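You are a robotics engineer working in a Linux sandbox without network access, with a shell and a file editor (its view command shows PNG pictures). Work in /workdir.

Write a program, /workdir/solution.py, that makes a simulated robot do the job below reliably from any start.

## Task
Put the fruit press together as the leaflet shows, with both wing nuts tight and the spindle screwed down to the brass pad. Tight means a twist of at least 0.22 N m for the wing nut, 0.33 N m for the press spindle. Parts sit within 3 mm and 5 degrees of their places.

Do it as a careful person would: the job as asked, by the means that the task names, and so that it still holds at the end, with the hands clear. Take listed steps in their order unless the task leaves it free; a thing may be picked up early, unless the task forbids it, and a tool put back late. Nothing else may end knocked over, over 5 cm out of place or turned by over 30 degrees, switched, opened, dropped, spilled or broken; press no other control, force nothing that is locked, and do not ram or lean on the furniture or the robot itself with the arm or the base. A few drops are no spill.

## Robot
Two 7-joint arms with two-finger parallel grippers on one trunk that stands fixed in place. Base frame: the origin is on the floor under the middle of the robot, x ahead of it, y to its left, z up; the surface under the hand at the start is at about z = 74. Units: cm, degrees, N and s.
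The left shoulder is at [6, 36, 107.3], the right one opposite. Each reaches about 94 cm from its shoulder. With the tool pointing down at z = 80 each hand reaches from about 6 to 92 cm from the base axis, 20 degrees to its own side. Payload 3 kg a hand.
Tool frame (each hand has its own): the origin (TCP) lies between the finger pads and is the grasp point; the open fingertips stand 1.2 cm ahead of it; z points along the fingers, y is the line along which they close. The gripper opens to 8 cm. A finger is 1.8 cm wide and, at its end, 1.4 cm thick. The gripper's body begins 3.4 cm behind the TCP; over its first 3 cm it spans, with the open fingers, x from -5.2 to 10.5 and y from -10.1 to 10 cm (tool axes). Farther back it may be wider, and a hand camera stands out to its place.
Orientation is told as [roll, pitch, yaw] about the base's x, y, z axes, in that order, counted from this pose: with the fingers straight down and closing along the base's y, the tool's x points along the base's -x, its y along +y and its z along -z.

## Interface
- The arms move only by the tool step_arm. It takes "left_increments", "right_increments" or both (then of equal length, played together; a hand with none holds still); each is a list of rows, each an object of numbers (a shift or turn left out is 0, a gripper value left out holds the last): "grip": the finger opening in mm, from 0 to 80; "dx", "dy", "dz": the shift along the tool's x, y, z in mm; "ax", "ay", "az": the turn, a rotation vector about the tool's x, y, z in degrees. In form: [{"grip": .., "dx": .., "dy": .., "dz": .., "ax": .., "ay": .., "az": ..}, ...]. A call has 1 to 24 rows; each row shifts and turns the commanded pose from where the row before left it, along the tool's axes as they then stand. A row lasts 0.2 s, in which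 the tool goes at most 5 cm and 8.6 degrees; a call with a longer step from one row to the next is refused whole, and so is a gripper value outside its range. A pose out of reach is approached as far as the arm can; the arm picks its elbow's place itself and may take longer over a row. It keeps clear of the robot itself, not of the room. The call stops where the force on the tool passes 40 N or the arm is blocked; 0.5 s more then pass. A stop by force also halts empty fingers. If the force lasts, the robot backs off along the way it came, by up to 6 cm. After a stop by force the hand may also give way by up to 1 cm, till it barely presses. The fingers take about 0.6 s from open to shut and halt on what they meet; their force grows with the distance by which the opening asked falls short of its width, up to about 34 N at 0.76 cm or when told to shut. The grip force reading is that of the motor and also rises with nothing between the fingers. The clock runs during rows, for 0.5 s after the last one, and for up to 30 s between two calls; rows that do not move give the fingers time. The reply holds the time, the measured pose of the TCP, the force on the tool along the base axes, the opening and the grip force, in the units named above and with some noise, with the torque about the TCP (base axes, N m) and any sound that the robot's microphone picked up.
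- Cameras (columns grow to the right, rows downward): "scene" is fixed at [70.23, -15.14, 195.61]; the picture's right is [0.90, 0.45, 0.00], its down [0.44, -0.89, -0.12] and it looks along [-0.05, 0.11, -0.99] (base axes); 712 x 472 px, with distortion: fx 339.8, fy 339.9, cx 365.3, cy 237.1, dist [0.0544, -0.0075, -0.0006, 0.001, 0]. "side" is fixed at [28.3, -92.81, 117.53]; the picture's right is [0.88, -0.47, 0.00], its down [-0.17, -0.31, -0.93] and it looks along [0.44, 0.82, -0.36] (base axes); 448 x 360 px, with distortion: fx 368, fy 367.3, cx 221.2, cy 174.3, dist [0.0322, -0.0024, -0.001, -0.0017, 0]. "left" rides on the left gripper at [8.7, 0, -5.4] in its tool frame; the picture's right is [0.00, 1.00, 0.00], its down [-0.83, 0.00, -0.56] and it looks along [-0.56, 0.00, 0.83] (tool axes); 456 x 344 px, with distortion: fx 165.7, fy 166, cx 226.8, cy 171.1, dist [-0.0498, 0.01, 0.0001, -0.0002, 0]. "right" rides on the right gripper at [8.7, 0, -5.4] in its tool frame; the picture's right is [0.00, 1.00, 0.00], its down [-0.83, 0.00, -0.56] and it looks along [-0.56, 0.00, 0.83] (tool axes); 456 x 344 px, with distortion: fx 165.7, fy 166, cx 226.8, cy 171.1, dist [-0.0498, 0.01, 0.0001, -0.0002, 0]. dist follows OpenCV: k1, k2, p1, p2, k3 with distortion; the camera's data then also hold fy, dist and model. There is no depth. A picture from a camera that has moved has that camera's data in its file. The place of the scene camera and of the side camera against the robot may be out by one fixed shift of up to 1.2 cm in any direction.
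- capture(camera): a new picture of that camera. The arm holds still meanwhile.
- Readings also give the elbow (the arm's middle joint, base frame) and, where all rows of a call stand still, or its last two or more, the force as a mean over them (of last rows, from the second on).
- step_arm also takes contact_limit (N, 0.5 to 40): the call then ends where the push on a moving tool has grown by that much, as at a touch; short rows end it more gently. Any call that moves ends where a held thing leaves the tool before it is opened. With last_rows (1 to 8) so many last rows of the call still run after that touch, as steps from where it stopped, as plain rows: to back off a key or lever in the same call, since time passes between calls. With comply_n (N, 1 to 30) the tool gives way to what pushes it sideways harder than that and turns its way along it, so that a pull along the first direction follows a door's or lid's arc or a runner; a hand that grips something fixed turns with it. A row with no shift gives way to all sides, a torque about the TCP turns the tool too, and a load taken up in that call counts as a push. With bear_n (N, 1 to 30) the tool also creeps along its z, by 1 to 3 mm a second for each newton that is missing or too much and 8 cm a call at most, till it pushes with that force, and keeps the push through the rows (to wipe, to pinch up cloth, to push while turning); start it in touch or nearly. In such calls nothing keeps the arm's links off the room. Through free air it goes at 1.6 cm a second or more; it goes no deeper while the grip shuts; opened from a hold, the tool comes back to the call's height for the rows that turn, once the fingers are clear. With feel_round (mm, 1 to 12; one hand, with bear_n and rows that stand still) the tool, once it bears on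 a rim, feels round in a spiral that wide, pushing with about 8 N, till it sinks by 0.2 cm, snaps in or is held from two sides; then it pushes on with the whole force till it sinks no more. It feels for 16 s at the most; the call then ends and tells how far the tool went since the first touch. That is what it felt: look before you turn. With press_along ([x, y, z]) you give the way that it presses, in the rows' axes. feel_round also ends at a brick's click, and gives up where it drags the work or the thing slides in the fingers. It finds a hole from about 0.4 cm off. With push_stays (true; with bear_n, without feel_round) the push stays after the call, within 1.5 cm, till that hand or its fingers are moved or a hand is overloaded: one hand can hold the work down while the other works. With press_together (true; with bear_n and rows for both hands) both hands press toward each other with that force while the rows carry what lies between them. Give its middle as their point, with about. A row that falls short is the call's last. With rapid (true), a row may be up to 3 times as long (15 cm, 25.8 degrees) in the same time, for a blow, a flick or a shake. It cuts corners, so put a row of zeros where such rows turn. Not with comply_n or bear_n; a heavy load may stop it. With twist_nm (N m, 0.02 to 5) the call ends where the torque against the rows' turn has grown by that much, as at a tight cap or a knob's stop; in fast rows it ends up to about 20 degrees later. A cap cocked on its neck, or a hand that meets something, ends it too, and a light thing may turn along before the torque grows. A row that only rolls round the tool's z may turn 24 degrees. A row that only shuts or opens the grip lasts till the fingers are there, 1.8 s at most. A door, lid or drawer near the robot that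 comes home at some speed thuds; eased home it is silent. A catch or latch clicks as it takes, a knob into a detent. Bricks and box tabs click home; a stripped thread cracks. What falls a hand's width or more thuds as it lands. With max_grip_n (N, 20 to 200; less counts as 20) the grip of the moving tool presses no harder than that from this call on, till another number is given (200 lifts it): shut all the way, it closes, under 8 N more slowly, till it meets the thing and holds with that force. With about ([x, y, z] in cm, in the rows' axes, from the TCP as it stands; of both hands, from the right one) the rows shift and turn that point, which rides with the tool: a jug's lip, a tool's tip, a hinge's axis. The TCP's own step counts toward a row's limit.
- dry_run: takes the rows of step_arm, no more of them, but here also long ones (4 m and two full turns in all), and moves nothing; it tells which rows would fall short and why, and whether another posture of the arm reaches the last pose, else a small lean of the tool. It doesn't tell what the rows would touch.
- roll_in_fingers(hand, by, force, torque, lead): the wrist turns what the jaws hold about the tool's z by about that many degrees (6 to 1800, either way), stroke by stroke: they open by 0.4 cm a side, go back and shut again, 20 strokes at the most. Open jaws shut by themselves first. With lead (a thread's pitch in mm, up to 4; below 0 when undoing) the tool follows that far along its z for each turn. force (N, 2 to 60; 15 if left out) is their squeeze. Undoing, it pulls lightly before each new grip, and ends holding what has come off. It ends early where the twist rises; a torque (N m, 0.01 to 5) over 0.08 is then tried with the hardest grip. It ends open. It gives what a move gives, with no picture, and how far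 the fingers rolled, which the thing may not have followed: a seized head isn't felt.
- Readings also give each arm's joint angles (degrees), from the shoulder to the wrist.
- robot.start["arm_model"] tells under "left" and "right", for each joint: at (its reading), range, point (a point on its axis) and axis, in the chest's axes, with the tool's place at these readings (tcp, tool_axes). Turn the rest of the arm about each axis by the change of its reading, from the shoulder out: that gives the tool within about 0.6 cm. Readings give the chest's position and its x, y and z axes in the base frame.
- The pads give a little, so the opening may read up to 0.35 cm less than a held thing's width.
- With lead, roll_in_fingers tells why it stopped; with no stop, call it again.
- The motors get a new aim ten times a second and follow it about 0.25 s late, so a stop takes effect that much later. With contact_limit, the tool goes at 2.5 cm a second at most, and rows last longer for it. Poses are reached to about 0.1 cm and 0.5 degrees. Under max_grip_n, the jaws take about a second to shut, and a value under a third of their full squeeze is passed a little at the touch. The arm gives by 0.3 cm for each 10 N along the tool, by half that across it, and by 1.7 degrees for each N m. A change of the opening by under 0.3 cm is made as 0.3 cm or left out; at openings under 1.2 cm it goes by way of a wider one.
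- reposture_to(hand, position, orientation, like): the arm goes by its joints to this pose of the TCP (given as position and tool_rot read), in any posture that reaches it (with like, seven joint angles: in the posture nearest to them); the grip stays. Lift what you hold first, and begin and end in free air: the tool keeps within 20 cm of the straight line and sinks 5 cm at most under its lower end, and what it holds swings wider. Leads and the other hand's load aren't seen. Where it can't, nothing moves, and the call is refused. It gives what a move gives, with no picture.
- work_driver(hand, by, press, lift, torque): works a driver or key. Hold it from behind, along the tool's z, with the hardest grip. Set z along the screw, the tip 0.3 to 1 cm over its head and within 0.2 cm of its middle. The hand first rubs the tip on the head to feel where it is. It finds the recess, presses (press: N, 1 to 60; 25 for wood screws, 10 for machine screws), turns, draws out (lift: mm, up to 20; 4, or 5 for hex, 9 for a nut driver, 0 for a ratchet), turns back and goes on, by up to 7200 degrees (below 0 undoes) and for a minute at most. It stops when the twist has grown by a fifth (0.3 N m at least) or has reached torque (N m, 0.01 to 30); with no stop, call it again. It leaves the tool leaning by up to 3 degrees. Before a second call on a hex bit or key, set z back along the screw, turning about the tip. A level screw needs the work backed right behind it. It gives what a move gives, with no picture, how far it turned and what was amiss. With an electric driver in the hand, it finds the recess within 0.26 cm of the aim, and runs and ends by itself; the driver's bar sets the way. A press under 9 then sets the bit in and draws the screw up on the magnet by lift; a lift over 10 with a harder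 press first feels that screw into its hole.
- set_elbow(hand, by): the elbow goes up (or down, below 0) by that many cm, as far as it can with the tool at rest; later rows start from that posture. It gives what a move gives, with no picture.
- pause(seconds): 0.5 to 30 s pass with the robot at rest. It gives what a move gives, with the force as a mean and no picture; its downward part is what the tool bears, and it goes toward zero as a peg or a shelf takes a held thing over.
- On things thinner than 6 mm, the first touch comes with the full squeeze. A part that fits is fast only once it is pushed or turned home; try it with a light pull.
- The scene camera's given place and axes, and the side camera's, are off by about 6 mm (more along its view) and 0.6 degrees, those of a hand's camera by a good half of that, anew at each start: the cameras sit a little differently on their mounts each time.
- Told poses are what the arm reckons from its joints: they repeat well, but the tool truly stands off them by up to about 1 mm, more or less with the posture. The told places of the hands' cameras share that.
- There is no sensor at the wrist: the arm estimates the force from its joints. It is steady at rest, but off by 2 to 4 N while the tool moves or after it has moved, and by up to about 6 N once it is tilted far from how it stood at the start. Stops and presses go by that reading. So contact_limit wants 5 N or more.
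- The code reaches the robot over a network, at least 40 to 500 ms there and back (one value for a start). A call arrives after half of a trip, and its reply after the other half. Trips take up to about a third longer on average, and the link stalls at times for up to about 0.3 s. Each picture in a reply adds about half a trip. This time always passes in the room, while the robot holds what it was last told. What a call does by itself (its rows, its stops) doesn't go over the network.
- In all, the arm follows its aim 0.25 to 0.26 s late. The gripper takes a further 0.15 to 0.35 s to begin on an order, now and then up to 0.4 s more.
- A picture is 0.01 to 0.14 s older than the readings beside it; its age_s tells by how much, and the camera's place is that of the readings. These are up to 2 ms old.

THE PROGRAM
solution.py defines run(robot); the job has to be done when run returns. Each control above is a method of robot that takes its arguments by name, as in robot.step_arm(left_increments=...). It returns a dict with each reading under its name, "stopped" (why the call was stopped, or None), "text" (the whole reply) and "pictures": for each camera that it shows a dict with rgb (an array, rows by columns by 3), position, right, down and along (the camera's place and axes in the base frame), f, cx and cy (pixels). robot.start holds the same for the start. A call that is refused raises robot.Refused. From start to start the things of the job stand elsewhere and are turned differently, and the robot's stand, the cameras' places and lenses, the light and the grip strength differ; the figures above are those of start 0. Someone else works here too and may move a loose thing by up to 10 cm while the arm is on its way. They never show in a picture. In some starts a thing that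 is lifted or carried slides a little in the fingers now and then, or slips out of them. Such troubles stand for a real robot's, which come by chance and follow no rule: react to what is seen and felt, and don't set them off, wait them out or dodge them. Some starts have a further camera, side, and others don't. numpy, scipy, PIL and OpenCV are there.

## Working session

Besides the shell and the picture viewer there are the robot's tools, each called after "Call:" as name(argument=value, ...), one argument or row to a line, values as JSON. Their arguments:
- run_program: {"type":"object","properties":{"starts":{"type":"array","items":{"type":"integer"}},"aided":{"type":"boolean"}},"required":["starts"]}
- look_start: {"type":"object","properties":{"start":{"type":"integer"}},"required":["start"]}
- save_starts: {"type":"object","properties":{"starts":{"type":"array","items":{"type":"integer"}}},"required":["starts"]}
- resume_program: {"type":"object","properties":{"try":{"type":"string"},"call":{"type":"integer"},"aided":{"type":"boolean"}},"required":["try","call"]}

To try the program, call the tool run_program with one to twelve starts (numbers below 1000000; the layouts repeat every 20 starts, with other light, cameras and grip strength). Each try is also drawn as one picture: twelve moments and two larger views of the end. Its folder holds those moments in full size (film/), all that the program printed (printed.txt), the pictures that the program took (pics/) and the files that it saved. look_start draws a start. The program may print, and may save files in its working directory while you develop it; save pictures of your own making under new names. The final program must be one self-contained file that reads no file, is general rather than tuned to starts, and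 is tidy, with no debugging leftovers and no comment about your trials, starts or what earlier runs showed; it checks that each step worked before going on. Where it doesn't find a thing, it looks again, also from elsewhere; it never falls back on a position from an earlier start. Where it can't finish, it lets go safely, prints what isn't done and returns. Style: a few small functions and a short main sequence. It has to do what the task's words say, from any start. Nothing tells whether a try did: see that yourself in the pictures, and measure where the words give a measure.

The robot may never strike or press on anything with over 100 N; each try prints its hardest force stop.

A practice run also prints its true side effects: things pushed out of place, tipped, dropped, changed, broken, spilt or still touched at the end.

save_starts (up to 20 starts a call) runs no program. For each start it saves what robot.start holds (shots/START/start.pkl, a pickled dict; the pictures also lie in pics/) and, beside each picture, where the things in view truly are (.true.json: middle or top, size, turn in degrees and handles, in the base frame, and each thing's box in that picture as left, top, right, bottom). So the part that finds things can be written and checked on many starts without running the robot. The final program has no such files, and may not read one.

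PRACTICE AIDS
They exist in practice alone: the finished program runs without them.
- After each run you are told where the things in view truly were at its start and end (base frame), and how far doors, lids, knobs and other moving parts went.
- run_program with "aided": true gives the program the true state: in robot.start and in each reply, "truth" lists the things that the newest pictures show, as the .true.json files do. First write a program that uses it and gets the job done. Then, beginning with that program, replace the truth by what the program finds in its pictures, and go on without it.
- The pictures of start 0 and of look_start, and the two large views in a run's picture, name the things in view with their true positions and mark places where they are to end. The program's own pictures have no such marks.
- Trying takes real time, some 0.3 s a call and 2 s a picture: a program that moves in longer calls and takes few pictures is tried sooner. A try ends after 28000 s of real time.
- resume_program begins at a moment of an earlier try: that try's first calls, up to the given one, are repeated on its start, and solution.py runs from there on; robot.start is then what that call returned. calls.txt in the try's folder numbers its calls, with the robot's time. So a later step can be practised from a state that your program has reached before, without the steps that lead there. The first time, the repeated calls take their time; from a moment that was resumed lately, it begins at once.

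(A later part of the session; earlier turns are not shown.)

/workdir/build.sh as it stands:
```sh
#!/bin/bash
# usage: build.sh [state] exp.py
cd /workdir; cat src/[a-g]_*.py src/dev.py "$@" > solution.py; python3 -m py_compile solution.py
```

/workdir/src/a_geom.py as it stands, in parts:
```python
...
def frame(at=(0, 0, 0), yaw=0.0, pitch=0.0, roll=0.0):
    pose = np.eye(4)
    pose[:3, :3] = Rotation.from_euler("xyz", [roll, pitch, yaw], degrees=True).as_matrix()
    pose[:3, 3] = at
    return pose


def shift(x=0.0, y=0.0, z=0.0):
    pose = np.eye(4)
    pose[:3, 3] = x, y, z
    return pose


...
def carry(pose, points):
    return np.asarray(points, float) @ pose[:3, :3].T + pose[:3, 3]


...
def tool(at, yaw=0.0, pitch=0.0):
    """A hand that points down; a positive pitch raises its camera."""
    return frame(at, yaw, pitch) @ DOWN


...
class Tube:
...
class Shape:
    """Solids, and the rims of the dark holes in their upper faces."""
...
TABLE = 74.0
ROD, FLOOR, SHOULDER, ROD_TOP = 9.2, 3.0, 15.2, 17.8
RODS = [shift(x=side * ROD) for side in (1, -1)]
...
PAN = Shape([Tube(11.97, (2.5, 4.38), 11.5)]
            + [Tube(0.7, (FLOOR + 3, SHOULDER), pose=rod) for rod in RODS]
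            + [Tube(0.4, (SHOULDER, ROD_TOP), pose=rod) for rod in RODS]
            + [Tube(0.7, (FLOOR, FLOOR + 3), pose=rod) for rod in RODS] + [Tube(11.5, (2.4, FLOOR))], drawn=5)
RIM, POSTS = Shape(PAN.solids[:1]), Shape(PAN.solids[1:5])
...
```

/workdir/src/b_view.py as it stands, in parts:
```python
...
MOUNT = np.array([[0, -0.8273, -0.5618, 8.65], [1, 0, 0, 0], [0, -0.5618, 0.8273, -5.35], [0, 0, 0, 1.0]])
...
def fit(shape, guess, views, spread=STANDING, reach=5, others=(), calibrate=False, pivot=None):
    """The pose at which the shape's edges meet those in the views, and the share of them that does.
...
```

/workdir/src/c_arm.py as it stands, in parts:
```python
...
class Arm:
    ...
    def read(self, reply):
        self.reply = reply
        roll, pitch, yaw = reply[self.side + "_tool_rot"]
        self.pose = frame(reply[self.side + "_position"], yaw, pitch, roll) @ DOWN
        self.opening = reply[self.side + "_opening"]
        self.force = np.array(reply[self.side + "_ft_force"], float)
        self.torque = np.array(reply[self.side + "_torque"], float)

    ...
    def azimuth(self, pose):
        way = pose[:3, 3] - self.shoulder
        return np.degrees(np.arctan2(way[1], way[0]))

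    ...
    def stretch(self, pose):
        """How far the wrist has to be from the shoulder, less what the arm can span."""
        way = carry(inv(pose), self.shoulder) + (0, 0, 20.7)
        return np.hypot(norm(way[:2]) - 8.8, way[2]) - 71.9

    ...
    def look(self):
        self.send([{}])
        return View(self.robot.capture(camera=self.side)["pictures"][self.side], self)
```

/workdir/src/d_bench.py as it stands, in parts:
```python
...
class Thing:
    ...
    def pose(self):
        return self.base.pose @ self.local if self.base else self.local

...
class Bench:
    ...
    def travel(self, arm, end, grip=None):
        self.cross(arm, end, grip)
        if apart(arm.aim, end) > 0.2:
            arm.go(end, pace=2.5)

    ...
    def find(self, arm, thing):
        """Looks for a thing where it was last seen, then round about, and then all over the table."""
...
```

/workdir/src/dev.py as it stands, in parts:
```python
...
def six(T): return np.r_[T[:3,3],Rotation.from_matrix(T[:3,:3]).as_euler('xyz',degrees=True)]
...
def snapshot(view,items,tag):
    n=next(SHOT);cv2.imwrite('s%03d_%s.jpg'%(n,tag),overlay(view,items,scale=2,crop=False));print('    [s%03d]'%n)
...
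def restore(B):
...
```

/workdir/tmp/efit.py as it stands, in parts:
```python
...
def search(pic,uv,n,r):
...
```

```bash
cd /workdir; for s in 0 1 3; do echo "== $s"; sed -n '/seat_ring/,$p' runs/025_start$s/printed.txt | grep -v STOP | grep -v "^    \[" | cut -c1-150 | sed 's/stopped in row.*//' | head -42; done
```

```text
== 0
##### seat_ring
=== state at 92.0
spot pan [74.82  0.88 74.    0.    0.    0.  ] 0.93
  sight pan [ 0.    0.01 -0.    0.    0.    0.07] 0.81
choose ring 0.52 [ 80.84  39.86  75.43   0.     0.   -50.62] [ 67.92   1.7   78.48   0.     0.   -93.1 ]
  sight ring [0.03 0.02 0.02 0.   0.   0.08] 0.97
  sight ring [-0.   -0.01  0.02  0.    0.    0.01] 0.95
  shut t=116.3 [ 80.88  39.89  75.46   0.1    0.1  -50.3 ] F [-3.5 -1.8  1.4] T [ 0.18 -0.33  0.12] open 2.2 34.5  
  held [ 0.06  0.01  0.01  0.1  -0.14  0.16] 0.95 [ 0.06  0.01  0.01  0.1  -0.15  0.17] 0.95
  sight pan [ 0.01 -0.54  0.02  0.    0.    5.87] 0.58
  held [-0.02  0.02  0.01 -0.05 -0.06 -0.03] 0.95 [-0.02  0.02  0.01 -0.06 -0.07 -0.03] 0.95
  sight pan [-0.03  0.01 -0.02  0.    0.   -0.  ] 0.61
  miss [-0.01  0.01 -0.06 -0.06  0.21 -0.14]
  lowered, 12.87 left t=129.8 [ 68.54   0.94  91.32   0.6    0.5  -86.2 ] F [ 4.5 -1.8  3.3] T [ 0.24 -0.2   0.32] open 2.21 33.5  
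  held [ 0.12 -0.02 -0.02 -0.08 -0.27 -0.12] 0.33 [ 0.04  0.02 -0.03 -0.28 -4.18 -0.52] 0.94
  sight pan [ 0.   -0.   -0.04  0.    0.   -0.2 ] 0.53
  miss [ 0.05 -0.15  0.33 -0.99  3.88  1.44]
  held [-0.03 -0.02  0.    0.13 -0.89 -0.54] 0.94 [-0.03 -0.01 -0.    0.15 -0.94 -0.53] 0.95
  sight pan [-0.01  0.03 -0.    0.    0.   -0.21] 0.53
  miss [ 0.09 -0.14 -0.08 -0.17  1.28  1.62]
  held [ 0.03 -0.01 -0.    0.04 -0.15 -0.03] 0.95 [ 0.03 -0.01 -0.    0.04 -0.16 -0.03] 0.95
  sight pan [ 0.03 -0.01  0.02  0.    0.   -0.6 ] 0.52
  miss [ 0.07 -0.23 -0.01 -0.13  0.53  1.55]
  held [-0.13  0.02  0.01 -0.06 -0.77 -1.56] 0.93 [-0.14  0.03  0.01 -0.06 -0.8  -1.59] 0.94
  sight pan [ 0.02  0.   -0.02  0.    0.   -0.92] 0.45
Setback: the pan is not where it was
spot pan [74.59  1.01 74.    0.    0.    0.  ] 0.91
  sight pan [ 0.09  0.16  0.07  0.    0.   -1.57] 0.77
spot ring [ 85.57  43.45  74.     0.     0.   130.  ] 0.9
  sight ring [ 0.04 -0.28 -0.07  0.    0.   -1.04] 0.97
choose ring 0.52 [ 80.98  39.79  75.43   0.     0.   -51.04] [ 67.87   1.7   78.5    0.     0.   -93.8 ]
  sight ring [ 0.03 -0.03  0.01  0.    0.    0.07] 0.97
  sight ring [ 0.02  0.02  0.03  0.    0.   -0.02] 0.94
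  shut t=180.2 [ 80.96  39.82  75.45   0.1    0.2  -51.  ] F [ 1.1 -2.   1.3] T [ 0.17 -0.09  0.08] open 2.2 33.8  
  held [ 0.02  0.02  0.    0.15 -0.12 -0.28] 0.95 [ 0.02  0.02  0.    0.16 -0.12 -0.29] 0.95
  sight pan [ 0.04 -0.57  0.03  0.    0.    5.83] 0.53
  held [-0.02  0.03  0.02 -0.03 -0.03  0.  ] 0.95 [-0.02  0.03  0.02 -0.03 -0.03  0.  ] 0.95
  sight pan [-0.05  0.03 -0.03  0.    0.   -0.39] 0.64
  miss [ 0.01 -0.04  0.07 -0.08  0.16 -0.05]
  lowered, 13.52 left t=194.3 [ 68.43   1.08  91.95   1.    -0.1  -88.5 ] F [-0.8 -0.1  1.8] T [-0.16 -0.11  0.18] open 2.22 34.4 
  held [ 0.04 -0.08 -0.02 -0.02 -0.08 -0.22] 0.21 [ 0.04 -0.03 -0.02  0.37 -8.55  0.17] 0.96
  sight pan [ 0.02  0.03 -0.04  0.    0.   -0.56] 0.49
== 1
##### seat_ring
=== state at 95.8
spot pan [68.59  1.19 74.    0.    0.    0.  ] 0.92
  sight pan [0.01 0.02 0.01 0.   0.   0.29] 0.82
choose ring 0.58 [  70.25   47.35   75.6     0.      0.   -120.08] [ 62.44  -0.94  78.65   0.     0.   -69.49]
  sight ring [-0.01 -0.03  0.02  0.    0.   -0.06] 0.97
  sight ring [ 0.01  0.01  0.03  0.    0.   -0.01] 0.95
  shut t=123.9 [  70.25   47.35   75.66    0.     -0.1  -120.4 ] F [-0.6 -0.5  1.4] T [ 0.01 -0.02  0.03] open 2.18 29.2  
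  held [-0.06  0.03  0.02 -0.02  0.04 -0.42] 0.98 [-0.06  0.03  0.02 -0.03  0.05 -0.44] 0.98
  sight pan [ 0.08 -0.49 -0.17  0.    0.    1.1 ] 0.57
  held [ 0.03 -0.01  0.01  0.01  0.03 -0.01] 0.97 [ 0.03 -0.01  0.01  0.    0.03 -0.01] 0.97
  sight pan [ 0.02  0.05 -0.02  0.    0.   -0.47] 0.53
  miss [ 0.   -0.03  0.03  0.15  0.11  0.25]
  lowered, 13.71 left t=139.9 [ 62.89  -0.96  92.15   0.5   -0.4  -69.3 ] F [-0.7  0.5 -0.4] T [0.02 0.12 0.1 ] open 2.2 28.6 
  held [-0.06 -0.06  0.01 -0.03  0.04  0.07] 0.2 [ 0.01  0.02 -0.01 -0.88 -9.53 -0.45] 0.97
  sight pan [ 0.   -0.01 -0.05  0.    0.   -0.41] 0.58
  miss [-0.13 -0.11  0.07 -4.94  7.96  0.75]
  held [ 0.05 -0.02  0.01  0.15  0.05  0.15] 0.98 [ 0.05 -0.02  0.01  0.16  0.05  0.16] 0.98
  sight pan [0.04 0.04 0.01 0.   0.   0.61] 0.58
  miss [-0.02 -0.02 -0.03  0.29  0.17 -0.82]
  lowered, 13.76 left t=149.2 [ 62.93  -0.95  92.14  -0.2    9.3  -69.6 ] F [0.4 1.2 0.1] T [-0.13  0.13 -0.07] open 2.24 28.7 
  held [-0.04 -0.08  0.    0.01 -0.06 -0.06] 0.28 [ 0.03 -0.03 -0.05 -0.46 -9.46  0.04] 0.97
  sight pan [0.05 0.02 0.02 0.   0.   0.12] 0.58
  miss [-0.22 -0.16  0.02 -4.52  8.32 -0.04]
  held [ 0.05  0.01  0.   -0.01  0.06  0.07] 0.98 [ 0.05  0.01  0.   -0.02  0.07  0.07] 0.98
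  sight pan [ 0.02  0.02 -0.    0.    0.    0.03] 0.62
  miss [-0.01 -0.02 -0.02  0.26  0.04 -0.28]
  lowered, 13.83 left t=158.6 [ 63.03  -0.9   92.19  -1.    18.7  -69.5 ] F [ 1.   0.5 -0.9] T [ 0.09  0.2  -0.06] open 2.26 29.7 
  held [-0.02 -0.04 -0.04 -0.11  0.1   0.07] 0.29 [ 0.04 -0.03 -0.02  0.45 -8.76  0.48] 0.98
  sight pan [-0.08 -0.   -0.06  0.    0.    0.94] 0.6
  miss [-0.15 -0.1  -0.09 -3.56  8.39 -0.99]
  held [-0.01  0.02 -0.03  0.03 -0.04  0.12] 0.97 [-0.01  0.02 -0.04  0.05 -0.05  0.14] 0.97
  sight pan [ 0.02  0.21  0.09  0.    0.   -2.18] 0.59
  miss [-0.1  -0.21 -0.11  0.22  0.26  1.94]
  held [ 0.01  0.01  0.02  0.07 -0.03  0.05] 0.98 [ 0.01  0.01  0.02  0.07 -0.03  0.05] 0.98
  sight pan [-0.55 -0.14  0.02  0.    0.    0.  ] 0.59
  miss [ 0.53  0.16 -0.02  0.24 -0.16  0.09]
  held [-0.04  0.01 -0.01  0.02  0.01  0.01] 0.98 [-0.04  0.01 -0.01  0.03  0.01  0.01] 0.98
  sight pan [-0.05  0.05 -0.01  0.    0.   -0.35] 0.63
  miss [ 0.04 -0.09 -0.05  0.27 -0.16  0.44]
  lowered, 12.72 left t=172.5 [ 62.47  -1.39  91.12  -0.5   27.5  -70.8 ] F [ 1.2  0.7 -2. ] T [-0.23  0.35  0.06] open 2.24 28.8  
  held [ 0.04  0.02 -0.02  0.05  0.14 -0.02] 0.96 [ 0.04  0.02 -0.02  0.06  0.14 -0.02] 0.96
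== 3
##### seat_ring
=== state at 98.7
spot pan [75.53 -0.03 74.    0.    0.    0.  ] 0.93
  sight pan [ 0.    0.   -0.01  0.    0.   -2.12] 0.85
choose ring 1.34 [ 87.89  31.55  75.66   0.   -15.   -45.95] [ 68.86   0.47  78.68   0.   -15.   -95.43]
  sight ring [ 0.01  0.   -0.01  0.    0.    0.02] 0.97
  sight ring [ 0.03  0.01  0.01  0.    0.   -0.03] 0.92
  shut t=123.1 [ 87.91  31.59  75.57   0.1  -14.7  -46.  ] F [-0.7 -1.   2. ] T [ 0.04 -0.05 -0.07] open 2.21 42.0  
  held [-0.    0.05 -0.02  0.11 -0.    0.54] 0.88 [-0.    0.05 -0.02  0.12 -0.02  0.57] 0.88
  sight pan [-0.01 -0.01 -0.01  0.    0.    1.26] 0.81
  held [-0.01 -0.05  0.07  0.02 -0.05  0.01] 0.91 [-0.01 -0.05  0.07  0.01 -0.05  0.02] 0.91
  sight pan [-0.02  0.04 -0.01  0.    0.    0.14] 0.75
  miss [ 0.   -0.07 -0.15  0.07 -0.15 -0.02]
  lowered, 12.61 left t=136.9 [ 68.86   0.29  91.23   0.   -14.5  -93.5 ] F [-0.9 -0.9 -1.9] T [ 0.21 -0.07  0.21] open 2.21 41.7  
  held [-0.03 -0.01 -0.01  0.04 -0.02  0.12] 0.93 [-0.03 -0.01 -0.01  0.04 -0.02  0.12] 0.93
  sight pan [ 0.05 -0.01 -0.01  0.    0.    1.11] 0.83
  miss [-0.07 -0.01 -0.03  0.08 -0.13 -1.15]
  held [ 0.03  0.    0.01 -0.02  0.01 -0.03] 0.93 [ 0.03  0.    0.01 -0.02  0.01 -0.03] 0.93
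  sight pan [ 0.01 -0.01 -0.02  0.    0.    0.3 ] 0.79
  miss [ 0.02 -0.04 -0.1  -0.12 -0.14 -0.47]
  lowered, 12.30 left t=143.9 [ 68.87   0.16  90.8    0.8  -14.6  -92.2 ] F [-0.4 -1.3 -1.8] T [-0.04  0.03  0.11] open 2.21 42.6 
  held [-0.02  0.02 -0.   -0.03 -0.16  0.2 ] 0.92 [-0.02  0.02 -0.   -0.02 -0.17  0.21] 0.92
  sight pan [-0.03  0.01  0.01  0.    0.   -0.35] 0.84
  miss [ 0.07 -0.01 -0.08  0.57  0.13  0.19]
  lowered, 12.26 left t=148.5 [ 68.84   0.25  90.82   0.2  -14.6  -92.1 ] F [-1.5 -1.  -0.9] T [ 0.16 -0.22  0.11] open 2.21 42.1 
  held [ 0.03  0.02 -0.01 -0.19  0.1   0.19] 0.92 [ 0.03  0.02 -0.   -0.2   0.11  0.19] 0.92
  sight pan [ 0.03 -0.03  0.    0.    0.    0.3 ] 0.81
  miss [ 0.    0.01 -0.03  0.05  0.02 -0.28]
  lowered, 12.28 left t=152.9 [ 68.94   0.17  90.84   0.   -14.6  -92.1 ] F [-1.4 -1.4 -1.9] T [ 0.26 -0.09  0.16] open 2.21 41.6 
  held [-0.02 -0.01 -0.01 -0.06 -0.1   0.07] 0.92 [-0.02 -0.01 -0.01 -0.06 -0.1   0.07] 0.92
  sight pan [-0.02  0.    0.    0.    0.   -0.07] 0.8
  miss [-0.01 -0.02 -0.01  0.17  0.02  0.29]
  lowered, 12.28 left t=157.4 [ 68.72   0.2   90.83  -0.1  -14.5  -91.6 ] F [-1.  -1.1 -1.5] T [ 0.1  -0.13  0.18] open 2.21 42.1 
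  held [-0.01  0.04 -0.   -0.05 -0.04  0.17] 0.92 [-0.01  0.04 -0.   -0.05 -0.04  0.17] 0.92
  sight pan [-0.02 -0.01 -0.    0.    0.   -0.03] 0.83
  miss [-0.02  0.01 -0.06  0.47  0.07  0.07]
  lowered, 12.31 left t=162.0 [ 68.78   0.31  90.83   0.   -14.5  -91.6 ] F [-1.5 -0.3  0. ] T [-0.14 -0.16  0.11] open 2.21 41.8 
  held [ 0.02 -0.03 -0.01  0.04  0.03  0.  ] 0.92 [ 0.02 -0.04 -0.01  0.04  0.03  0.  ] 0.92
  sight pan [0.03 0.01 0.   0.   0.   0.08] 0.79
  miss [-0.01  0.05 -0.15  0.61  0.05 -0.05]
  lowered, 12.31 left t=166.7 [ 68.83   0.09  90.83   0.   -14.5  -91.7 ] F [-1.4 -1.4  0.1] T [ 0.3  -0.05  0.12] open 2.21 42.3 
  held [ 0.01  0.01  0.01 -0.   -0.03  0.05] 0.92 [ 0.01  0.01  0.01 -0.   -0.03  0.05] 0.92
```

View /workdir/runs/025_start2/film.png

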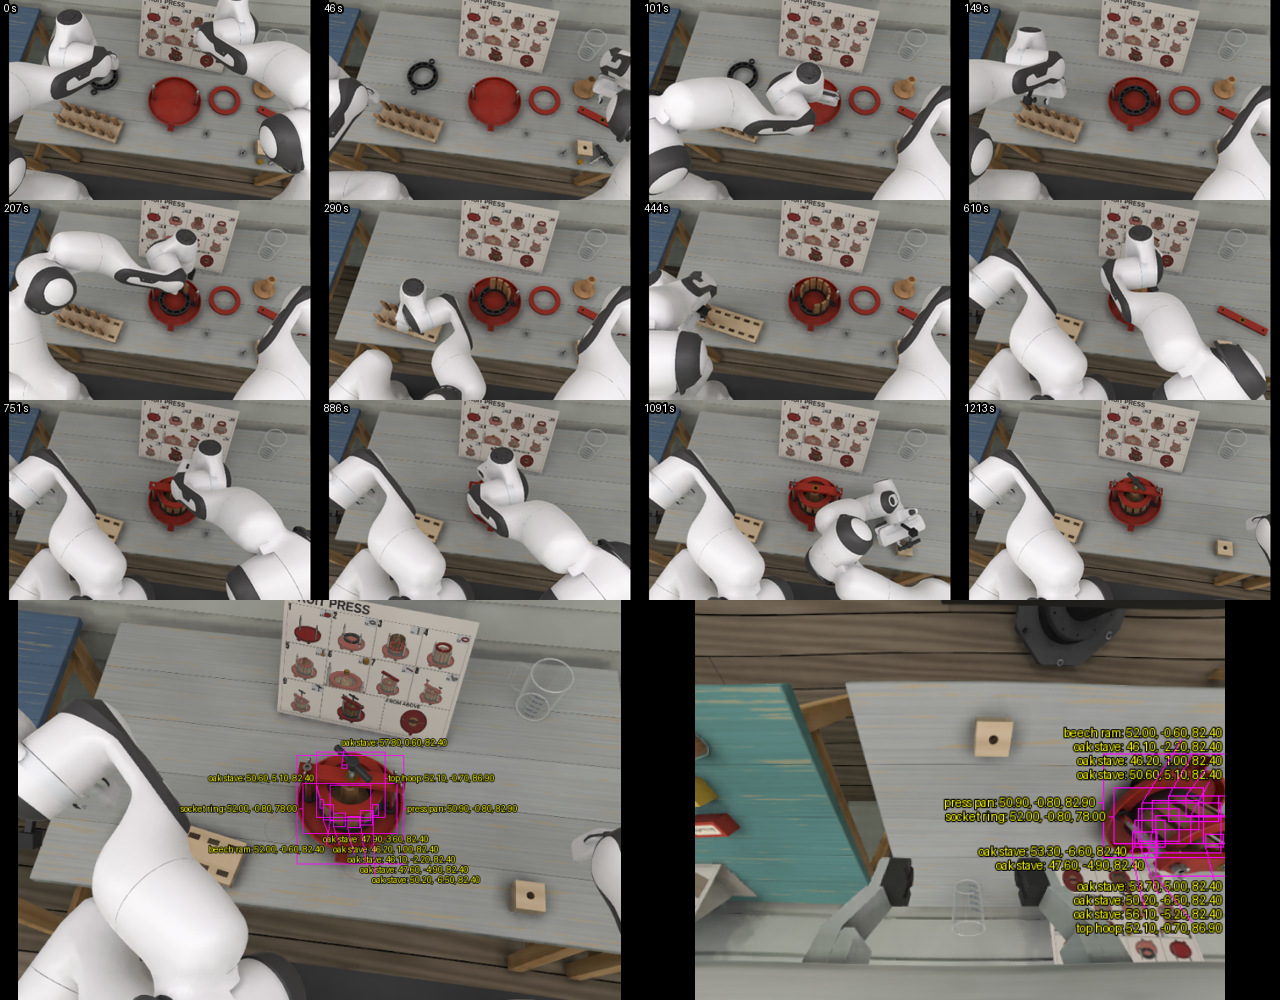

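```bash
cd /workdir && cat tmp/mont.py; ls runs/025_start0/*.jpg | head -3;  python3 - <<'E'
import cv2,glob,numpy as np
f=[sorted(glob.glob(f'runs/025_start{s}/s*_up.jpg'))[0] for s in (0,1,3,2)]
im=[cv2.resize(cv2.imread(x),None,fx=.8,fy=.8,interpolation=cv2.INTER_AREA) for x in f]
cv2.imwrite('tmp/o.png',np.vstack([np.hstack(im[:2]),np.hstack(im[2:])]))
E
```

```text
import cv2,sys,numpy as np
def mont(files,cols,scale=1,crop=None,out='tmp/m.png'):
    ims=[]
    for f in files:
        im=cv2.imread(f) if isinstance(f,str) else f
        if crop: im=im[crop[1]:crop[3],crop[0]:crop[2]]
        if scale!=1: im=cv2.resize(im,None,fx=scale,fy=scale,interpolation=cv2.INTER_CUBIC if scale>1 else cv2.INTER_AREA)
        ims.append(im)
    h=max(i.shape[0] for i in ims); w=max(i.shape[1] for i in ims)
    rows=(len(ims)+cols-1)//cols
    M=np.zeros((rows*h,cols*w,3),np.uint8)
    for k,im in enumerate(ims):
        M[k//cols*h:k//cols*h+im.shape[0],k%cols*w:k%cols*w+im.shape[1]]=im
    cv2.imwrite(out,M)
runs/025_start0/s000_up.jpg
runs/025_start0/s001_up.jpg
runs/025_start0/s002_up.jpg
```

View /workdir/tmp/o.png

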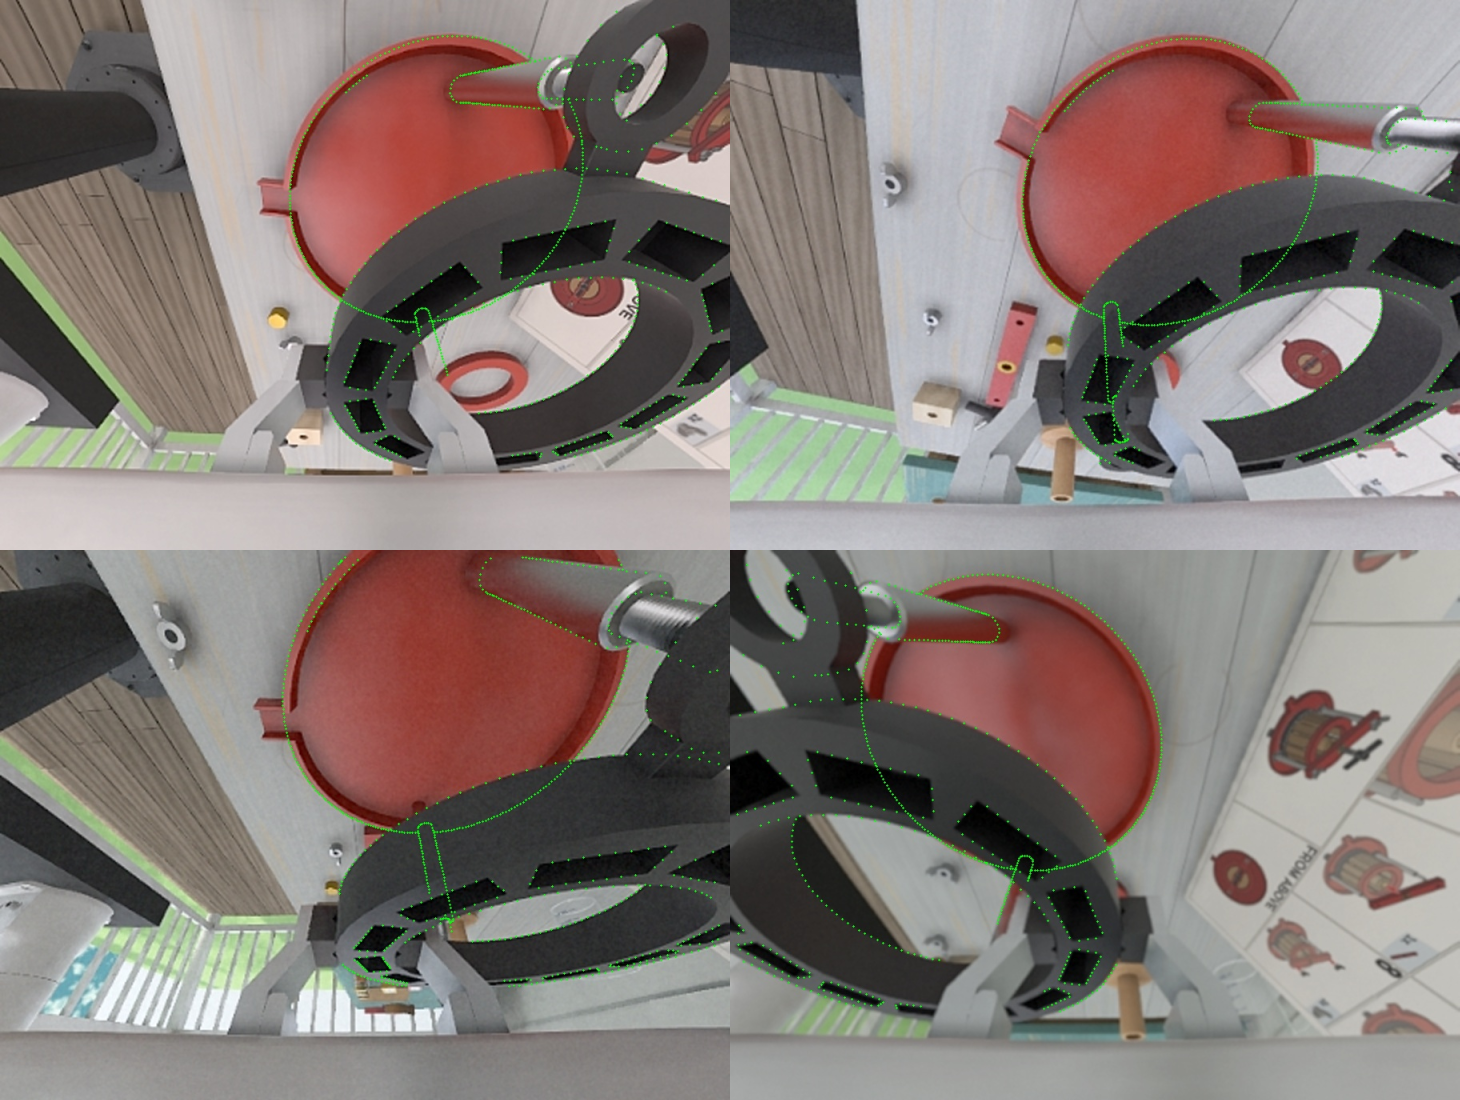

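```bash
cd /workdir && cat > tmp/when.py <<'E'
import sys,re,glob
run=sys.argv[1]
calls=open(f'runs/{run}/calls.txt').read().split('\n')
names=re.findall(r'##### (\w+)\n=== state at ([\d.]+)',open(f'runs/{run}/printed.txt').read())
for n,t in names:
    c=[l.split()[0] for l in calls if re.search(r'(?<![\d.])'+re.escape(t)+r'(?![\d])',l)]
    print(n,'state_%05.0f'%(float(t)*10),c)
E
head -3 runs/025_start3/calls.txt | cut -c1-200; python3 tmp/when.py 025_start3
cat > tmp/x1.py <<'E'
def run(robot):
    B=Bench(robot);L=B.left;restore(B);B.find(L,B.pan);print(six(B.pan.pose))
    for rod in RODS:
        at=carry(B.pan.pose@rod,(0,0,ROD_TOP+8.5));az=L.azimuth(shift(*at))
        for yaw in (-180,-150,-120,-90,-45,0,45,90):
            hand=tool((0,0,0),az+yaw);hand=shift(*(at-(hand@MOUNT)[:3,3]))@hand
            if L.stretch(hand)>-1.5: continue
            B.travel(L,hand);v=L.look()
            one=Shape([Tube(0.76,(SHOULDER-.11,SHOULDER-.1)),Tube(.4,(SHOULDER,ROD_TOP))],drawn=1)
            p,s=fit(one,frame((*at[:2],TABLE)),[v],(1.5,1.5,.001,0,0,0),6);print(round(az+yaw),p[:2,3],round(s,2));snapshot(v,[(one,p)],'rod')
    for h in (2,6):
        B.travel(L,tool((68.86,.47,74+ROD_TOP+h),-95,-15),grip=8);v=L.look()
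        for sh in (POSTS,PAN):
            p,s=fit(sh,B.pan.pose,[v],reach=5);print([(p@r)[:2,3] for r in RODS],round(s,2))
        snapshot(v,[(sh,p)],'ins')
E
./build.sh runs/025_start3/state_00987.txt tmp/x1.py
```

```text
1 0.8 s step_arm
2 3.9 s step_arm
3 6.1 s step_arm
survey state_00008 ['1']
calibrate state_00434 ['25']
calibrate state_00690 ['42']
seat_ring state_00987 ['60']
```

Call:
resume_program(
  try="025_start3",
  call=60,
)

```text
start 3: the program ran to its end; ended at 155 s after 41 calls; force stops 0; side effects: none; picture: runs/026_start3/film.png
truly, at the start (base frame, cm): press pan middle [73.7, 0.0, 82.9], turned -95.0 degrees; socket ring middle [92.2, 35.8, 75.0], turned 134.0 degrees; oak stave middle [57.9, 45.1, 79.6], turned -86.0 degrees; oak stave middle [58.2, 40.5, 79.6], turned -86.0 degrees; oak stave middle [58.5, 35.9, 79.6], turned -86.0 degrees; oak stave middle [58.8, 31.3, 79.6], turned -86.0 degrees; oak stave middle [59.1, 26.7, 79.6], turned -86.0 degrees; oak stave middle [59.4, 22.1, 79.6], turned -86.0 degrees; oak stave middle [63.9, 45.5, 79.6], turned -86.0 degrees; oak stave middle [64.2, 40.9, 79.6], turned -86.0 degrees; oak stave middle [64.5, 36.3, 79.6], turned -86.0 degrees; oak stave middle [64.8, 31.7, 79.6], turned -86.0 degrees; oak stave middle [65.1, 27.1, 79.6], turned -86.0 degrees; oak stave middle [65.4, 22.5, 79.6], turned -86.0 degrees; top hoop middle [86.8, -22.5, 74.7], turned -90.0 degrees; beech ram middle [85.3, -45.5, 79.4], turned -165.0 degrees
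truly, at the end (base frame, cm): press pan middle [73.7, 0.0, 82.9], turned -95.0 degrees; socket ring middle [92.2, 35.8, 75.0], turned 134.0 degrees; oak stave middle [57.9, 45.1, 79.6], turned -86.0 degrees; oak stave middle [58.2, 40.5, 79.6], turned -86.0 degrees; oak stave middle [58.5, 35.9, 79.6], turned -86.0 degrees; oak stave middle [58.8, 31.3, 79.6], turned -86.0 degrees; oak stave middle [59.1, 26.7, 79.6], turned -86.0 degrees; oak stave middle [59.4, 22.1, 79.6], turned -86.0 degrees; oak stave middle [63.9, 45.5, 79.6], turned -86.0 degrees; oak stave middle [64.2, 40.9, 79.6], turned -86.0 degrees; oak stave middle [64.5, 36.3, 79.6], turned -86.0 degrees; oak stave middle [64.8, 31.7, 79.6], turned -86.0 degrees; oak stave middle [65.1, 27.1, 79.6], turned -86.0 degrees; oak stave middle [65.4, 22.5, 79.6], turned -86.0 degrees; top hoop middle [86.8, -22.5, 74.7], turned -90.0 degrees; beech ram middle [85.3, -45.5, 79.4], turned -165.0 degrees
spot pan [75.53 -0.03 74.    0.    0.    0.  ] 0.93
  sight pan [ 0.    0.   -0.01  0.    0.   -2.22] 0.84
[74.99 -0.13 74.09  0.    0.   84.46]
-201 [75.84  9.03] 0.95
    [s000]
-171 [75.83  9.02] 1.0
    [s001]
-141 [75.82  9.  ] 1.0
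    [s002]
-111 [75.84  9.  ] 1.0
    [s003]
69 [75.85  9.02] 1.0
    [s004]
-214 [74.07 -9.28] 0.95
    [s005]
-184 [74.08 -9.3 ] 1.0
    [s006]
-154 [74.06 -9.31] 1.0
    [s007]
[array([75.59,  9.05]), array([74.13, -9.29])] 0.69
[array([75.81,  9.  ]), array([74.14, -9.32])] 0.76
    [s008]
[array([75.64,  9.05]), array([74.13, -9.29])] 0.76
[array([75.79,  9.01]), array([74.14, -9.31])] 0.79
    [s009]
```

```bash
cd /workdir; for s in 0 1 2 3; do ls -l --time-style=full-iso runs/025_start$s/{solution.py,printed.txt,state_00008.txt} | awk '{print $7,$9}'; done; ls runs/025_start2/pics/*.png | wc -l;  python3 tmp/when.py 025_start2; grep -n "Setback" runs/025_start2/printed.txt; tail -12 runs/025_start1/calls.txt;  sed -n '/seat_hoop/,$p' runs/025_start2/printed.txt | grep -v "STOP\|^    \[\|^dry\|held\|miss" | cut -c1-130 | head -90
```

```text
13:00:09.894746280 runs/025_start0/printed.txt
12:46:08.954784046 runs/025_start0/solution.py
12:58:09.457961983 runs/025_start1/printed.txt
12:46:07.828464861 runs/025_start1/solution.py
13:58:04.307345030 runs/025_start2/printed.txt
12:46:08.652600189 runs/025_start2/solution.py
12:54:17.786762093 runs/025_start3/printed.txt
12:46:06.107707657 runs/025_start3/solution.py
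12:46:08.390784071 runs/025_start3/state_00008.txt
145
survey state_00013 ['1']
calibrate state_00394 ['25']
calibrate state_00639 ['43']
seat_ring state_00892 ['61']
seat_stave state_01446 ['100']
seat_stave state_01846 ['131']
seat_stave state_02162 ['157']
seat_stave state_02460 ['183', '184']
seat_stave state_02777 ['209']
seat_stave state_03099 ['235']
seat_stave state_03402 ['261']
seat_stave state_03695 ['287']
seat_stave state_04000 ['313']
seat_stave state_04317 ['342']
seat_stave state_04617 ['368', '369']
seat_stave state_04922 ['394']
seat_hoop state_05361 ['438']
seat_ram state_05732 ['468']
seat_pad state_06263 ['504']
seat_bar state_06603 ['534']
fasten_nut state_06987 ['567']
fasten_nut state_08631 ['656']
fasten_spindle state_10467 ['762']
222 296.3 s step_arm
223 297.2 s step_arm
224 297.4 s capture
225 299.1 s step_arm
226 299.9 s step_arm
227 300.1 s capture
228 301.4 s step_arm
229 302.8 s step_arm
230 304.3 s step_arm
231 305.9 s step_arm
232 307.9 s step_arm
233 308.0 s capture
##### seat_hoop
=== state at 536.1
spot hoop [ 56.33 -24.    74.     0.     0.     0.  ] 1.0
  sight hoop [0.14 0.26 0.07 0.   0.   0.  ] 0.91
choose hoop 0.01 [ 51.19 -20.69  75.52   0.     0.    60.  ] [45.92 -0.39 87.85  0.    0.   88.89]
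  sight hoop [-0.02  0.01 -0.04  0.    0.    0.  ] 0.93
  sight hoop [-0.03  0.01  0.01  0.    0.    0.  ] 0.87
  shut t=556.8 [ 51.1  -20.57  75.52   0.    -0.2   60.  ] F [ 2.3 -0.4  2. ] T [-0.04  0.28  0.07] open 2.17 43.7  
  sight ring [-0.23 -0.   -0.09  0.    0.    0.23] 0.67
  sight ring [ 0.03 -0.02  0.09  0.    0.   -0.02] 0.61
  lowered, -0.16 left t=568.7 [46.06 -0.33 87.76 -0.1  -0.2  89.  ] F [1.  0.9 5.1] T [0.04 0.06 0.33] open 2.17 44.1  
  stands [ 0.03  0.07 -0.21  0.25 -0.3   0.  ] 0.95
##### seat_ram
=== state at 573.2
spot ram [ 64. -42.  74.   0.   0.   0.] 1.0
  sight ram [ 0.19  0.33 -0.03  0.    0.    0.  ] 0.9
choose ram 0.65 [ 64.19 -41.67  84.07   0.     0.    45.  ] [52.04 -0.71 87.1   0.    0.   44.1 ]
  sight ram [-0.03  0.01  0.01  0.    0.    0.  ] 0.88
  sight ram [ 0.02  0.04 -0.01  0.    0.    0.  ] 0.9
  shut t=599.4 [ 64.21 -41.59  84.01   0.1    0.    45.  ] F [2.  0.5 0.8] T [0.3  0.16 0.17] open 3.75 44.6  
  sight ring [ 0.08 -0.02 -0.03  0.    0.   -0.29] 0.8
  sight ring [-0.    0.05 -0.06  0.    0.    0.34] 0.77
  lowered, 2.61 left t=616.4 [52.07 -0.55 89.55  0.    0.   43.9 ] F [ 1.5 -0.9 -0.5] T [0.2  0.15 0.17] open 3.75 43.6  
  sight ring [ 0.01 -0.01 -0.07  0.    0.   -0.03] 0.62
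  lowered, 0.18 left t=622.2 [52.17 -0.49 87.04  0.1   0.   43.9 ] F [ 2.3 -1.2  1.5] T [0.12 0.25 0.  ] open 3.75 44.8 stopped in
  stands [-0.07  0.05  0.12 -0.31  0.16 -0.  ] 0.83
##### seat_pad
=== state at 626.3
spot pad [ 30.   -39.33  74.     0.     0.     0.  ] 0.93
  sight pad [-0.    0.14 -0.    0.    0.    0.  ] 0.68
choose pad 2.25 [ 30.   -39.2   76.29   0.    15.    15.  ] [52.01 -0.63 89.23  0.   15.   89.11]
  sight pad [ 0.02 -0.08  0.01  0.    0.    0.  ] 1.0
  sight pad [-0.02  0.02 -0.    0.    0.    0.  ] 0.88
  shut t=642.8 [ 30.   -39.28  76.22  -0.1   15.3   14.9 ] F [3.1 1.2 1. ] T [-0.14  0.21  0.09] open 2.26 43.7  
  sight ram [-0.02  0.07  0.14  0.    0.   -0.  ] 0.8
  sight ram [-0.02 -0.01  0.    0.    0.   -0.  ] 0.83
  lowered, 0.02 left t=656.2 [52.03 -0.65 89.35 -0.3  15.1  89.  ] F [1.9 0.  2. ] T [ 0.06  0.12 -0.01] open 2.26 43.9 stopped in
  stands [ 0.05  0.09  0.18  0.18  0.08 -0.  ] 0.68
##### seat_bar
=== state at 660.3
choose bar 0.04 [ 49.67 -49.18  75.5    0.     0.    66.2 ] [52.12 -0.76 90.78  0.    0.   88.63]
  rods [-0.03  0.09 -0.09  0.    0.    0.42] 0.84
  sight bar [ 0.   -0.   -0.03  0.    0.   -0.09] 1.0
  sight bar [-0.05  0.02  0.02  0.    0.   -0.06] 0.93
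  shut t=679.9 [ 49.61 -49.21  75.52   0.3   -0.1   66.2 ] F [ 1.7 -0.4  3.2] T [0.18 0.23 0.48] open 3.19 43.7  
  lowered, 0.17 left t=694.5 [52.11 -0.71 90.83  0.3   0.   88.9 ] F [ 3.3 -0.8 -1.2] T [0.3  0.44 0.13] open 3.19 44.1 stopped in
  stands [ 0.12 -0.01  0.06  0.07 -0.44 -0.21] 0.94
##### fasten_nut
=== state at 698.7
spot nut [ 32.67 -32.    74.     0.     0.   125.  ] 0.96
  sight nut [-0.12  0.04  0.    0.    0.   -0.  ] 1.0
choose nut 0.94 [ 32.71 -32.12  75.5    0.     0.   125.  ] [51.87 -9.99 93.29  0.    0.   89.05]
  sight nut [-0.01 -0.01 -0.    0.    0.   -0.  ] 1.0
  sight nut [ 0.01  0.02  0.    0.    0.   -0.  ] 1.0
  shut t=717.5 [ 32.72 -32.18  75.57  -0.2    0.1  125.1 ] F [ 1.6 -0.6  2.2] T [-0.09  0.21  0.23] open 1.64 43.8  
  sight bar [ 0.11 -0.02  0.03  0.    0.   -0.23] 0.82
  sight bar [-0.   -0.01 -0.01  0.    0.    0.  ] 0.81
  touch at -0.12694328342055883
  turned in t=734.6 [ 51.83  -9.87  93.13  -0.4   -0.3  -55.5 ] F [-6.4 -7.2  7.1] T [ 0.33  0.3  -0.16] open 1.58 43.5  
  pulled t=735.4 [ 51.83  -9.87  93.13  -0.4   -0.3  -55.4 ] F [  1.7  -3.5 -11.4] T [ 0.26  0.3  -0.14] open 1.58 44.0  
  stroke [51.86 -9.88] 0.38 t=745.7 [ 51.99 -10.01  93.    -0.2   -0.2  -10.9 ] F [ 4.6 -5.6 -1.1] T [ 0.11  0.31 -0.02] open 1.58
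  stroke [51.88 -9.93] 0.87 t=755.4 [ 51.87  -9.95  93.03  -0.2   -0.2  -10.6 ] F [-0.6 -3.   2.4] T [-0.08  0.56  0.1 ] open 1.58
  stroke [51.88 -9.95] 1.37 t=765.0 [ 51.84  -9.95  92.97  -0.1   -0.2  -10.2 ] F [-2.  -2.9  1.4] T [-0.11  0.47  0.11] open 1.58
  stroke [51.87 -9.96] 1.87 t=776.0 [ 51.79  -9.97  93.01   0.    -0.3  -10.2 ] F [ 0.3 -4.3  0.2] T [ 0.07  0.38 -0.01] open 1.58
  stroke [51.85 -9.98] 2.37 t=785.2 [ 51.86  -9.95  93.    -0.1   -0.2  -10.5 ] F [ 4.5 -2.6 -0.2] T [-0.08  0.25  0.05] open 1.58
  stroke [51.86 -9.97] 2.87 t=795.2 [ 51.84  -9.94  93.02  -0.2   -0.1  -10.5 ] F [ 1.3 -4.6  0. ] T [ 0.02  0.33 -0.1 ] open 1.55
  stroke [51.86 -9.96] 3.37 t=805.2 [ 51.89  -9.99  92.98  -0.1   -0.1  -10.5 ] F [ 1.8 -1.6  0.9] T [-0.04  0.04 -0.06] open 1.55
  stroke [51.86 -9.98] 3.87 t=816.0 [ 51.85  -9.98  93.03  -0.1   -0.2  -10.3 ] F [-2.  -3.4  1.5] T [-0.03  0.01 -0.1 ] open 1.55
  stroke [51.86 -9.98] 4.37 t=825.4 [ 51.84  -9.96  93.03  -0.    -0.1  -10.4 ] F [-0.9 -3.   2.3] T [ 0.05  0.29 -0.17] open 1.55
  stroke [51.86 -9.97] 4.87 t=836.0 [ 51.83  -9.97  92.99  -0.    -0.1  -10.7 ] F [-0.4 -4.8  0.4] T [0.18 0.35 0.08] open 1.55 44
  stroke [51.85 -9.98] 5.30 t=846.2 [51.87 -9.97 93.08 -0.1   0.1  16.8 ] F [ 2.5 -2.8 -0.5] T [0.28 0.28 0.01] open 1.55 43.9 sto
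  tight? t=847.4 [51.88 -9.97 93.08 -0.1  -0.   15.2 ] F [ 4.2 -2.6  0.5] T [0.26 0.47 0.35] open 1.55 43.9  
  tight? t=848.5 [51.87 -9.97 93.08  0.    0.1  12.8 ] F [ 2.9 -1.6  1.3] T [0.15 0.45 0.35] open 1.58 43.8  
  tight? t=849.6 [51.85 -9.98 93.08 -0.    0.1  10.4 ] F [ 0.7 -0.5  1.9] T [-0.22  0.24  0.25] open 1.58 44.3  
  tight? t=850.8 [51.85 -9.97 93.08  0.    0.1   7.8 ] F [ 1.3 -1.1  1.1] T [0.06 0.19 0.25] open 1.58 43.8  
  tight? t=851.9 [51.85 -9.97 93.08  0.    0.1   5.3 ] F [1.  0.1 1.9] T [-0.16  0.05  0.11] open 1.61 44.2  
  tight? t=853.1 [51.86 -9.97 93.08  0.    0.1   2.9 ] F [ 3.  -1.7  1.8] T [0.25 0.13 0.48] open 1.64 44.2  
  tight? t=854.2 [51.86 -9.98 93.08 -0.    0.1   0.4 ] F [ 3.8 -0.3 -1. ] T [0.08 0.4  0.56] open 1.64 43.7  
  tight? t=855.4 [51.86 -9.97 93.08  0.    0.1  -2.  ] F [ 2.8 -1.9 -0.9] T [0.12 0.2  0.57] open 1.64 44.1  
  tight? t=856.5 [51.86 -9.97 93.08  0.1   0.1  -4.5 ] F [ 3.2 -1.1  0.5] T [0.04 0.24 0.62] open 1.64 44.2  
  tight? t=857.7 [51.86 -9.97 93.08 -0.2   0.   -6.8 ] F [ 3.7 -0.8  0.8] T [0.11 0.28 0.63] open 1.64 44.1  
  tight? t=858.8 [51.86 -9.97 93.08 -0.2   0.   -9.3 ] F [ 2.9 -1.4 -0.1] T [0.2  0.19 0.72] open 1.67 44.0  
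  stands [-0.13 -0.08  0.07  0.2  -1.09  0.  ] 1.0
##### fasten_nut
=== state at 863.1
spot nut [ 39.33 -16.33  74.     0.     0.     0.  ] 0.95
  sight nut [-0.04  0.02 -0.    0.    0.    0.  ] 1.0
choose nut 1.02 [ 39.37 -16.36  75.5    0.     0.     0.  ] [52.24  8.51 93.32  0.    0.   88.82]
  sight nut [ 0.08 -0.02  0.    0.    0.   -0.  ] 1.0
  sight nut [-0.05 -0.02  0.    0.    0.   -0.  ] 1.0ls: cannot access 'runs/025_start0/state_00008.txt': No such file or directory
ls: cannot access 'runs/025_start1/state_00008.txt': No such file or directory
ls: cannot access 'runs/025_start2/state_00008.txt': No such file or directory
```

```bash
cd /workdir && for s in 0 1 2 3 4 5 6 7 8 9 10 11; do ls -l --time-style=full-iso runs/008_start$s/{solution.py,printed.txt} | awk '{printf "%s ",substr($7,1,8)}'; tail -1 runs/008_start$s/calls.txt; done; for s in 0 1 2 3; do ls -l --time-style=full-iso runs/024_start$s/{solution.py,printed.txt} | awk '{printf "%s ",substr($7,1,8)}'; tail -1 runs/024_start$s/calls.txt; done; for f in runs/025_start2/state*; do ls -l --time-style=full-iso $f | awk '{print substr($7,1,8),$9}'; done | sed -n '1p;4p;5p;10p;17p;21p;23p'; grep -v "^dry" runs/024_start1/printed.txt | grep -n "shut\|Setback" | cut -c1-150
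```

```text
08:33:51 08:33:51 22 24.3 s capture
08:33:51 08:33:50 22 26.9 s capture
08:33:14 08:33:13 22 24.5 s capture
08:33:14 08:33:13 22 26.3 s capture
08:33:13 08:33:13 22 27.4 s capture
08:33:51 08:33:51 22 31.7 s capture
08:32:39 08:32:39 22 25.1 s capture
08:33:15 08:33:15 22 25.8 s capture
08:32:38 08:32:38 22 30.0 s capture
08:32:39 08:32:38 22 26.5 s capture
08:33:46 08:33:45 22 28.0 s capture
08:32:39 08:32:39 22 29.1 s capture
12:12:03 12:06:54 115 159.4 s step_arm
12:15:43 12:06:52 159 251.1 s step_arm
12:37:42 12:06:54 697 684.8 s step_arm
12:12:04 12:06:53 110 157.4 s step_arm
12:46:11 runs/025_start2/state_00013.txt
12:49:05 runs/025_start2/state_00892.txt
12:51:31 runs/025_start2/state_01446.txt
12:58:33 runs/025_start2/state_03099.txt
13:08:26 runs/025_start2/state_05361.txt
13:15:26 runs/025_start2/state_06987.txt
13:45:02 runs/025_start2/state_10467.txt
32:  shut t=131.8 [79.92 39.94 75.48 -0.1   0.   45.1 ] F [-1.3 -1.2  5. ] T [0.27 0.45 0.02] open 1.88 28.9  
33:Setback: the fingers missed the ring
42:  shut t=162.4 [79.93 39.93 75.5  -0.1   0.   45.1 ] F [ 1.3 -0.4  0. ] T [ 0.11  0.2  -0.15] open 1.88 29.4  
43:Setback: the fingers missed the ring
52:  shut t=195.0 [  70.24   47.14   75.61   -0.1     0.   -119.8 ] F [0.7 0.4 0.8] T [ 0.    0.43 -0.15] open 2.18 28.9  
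56:Setback: the pan is not where it was
65:  shut t=248.4 [80.06 39.83 75.56  0.1  -0.1  45.3 ] F [-0.7 -0.3  1.5] T [-0.27  0.16 -0.09] open 1.88 29.0  
66:Setback: the fingers missed the ring
```

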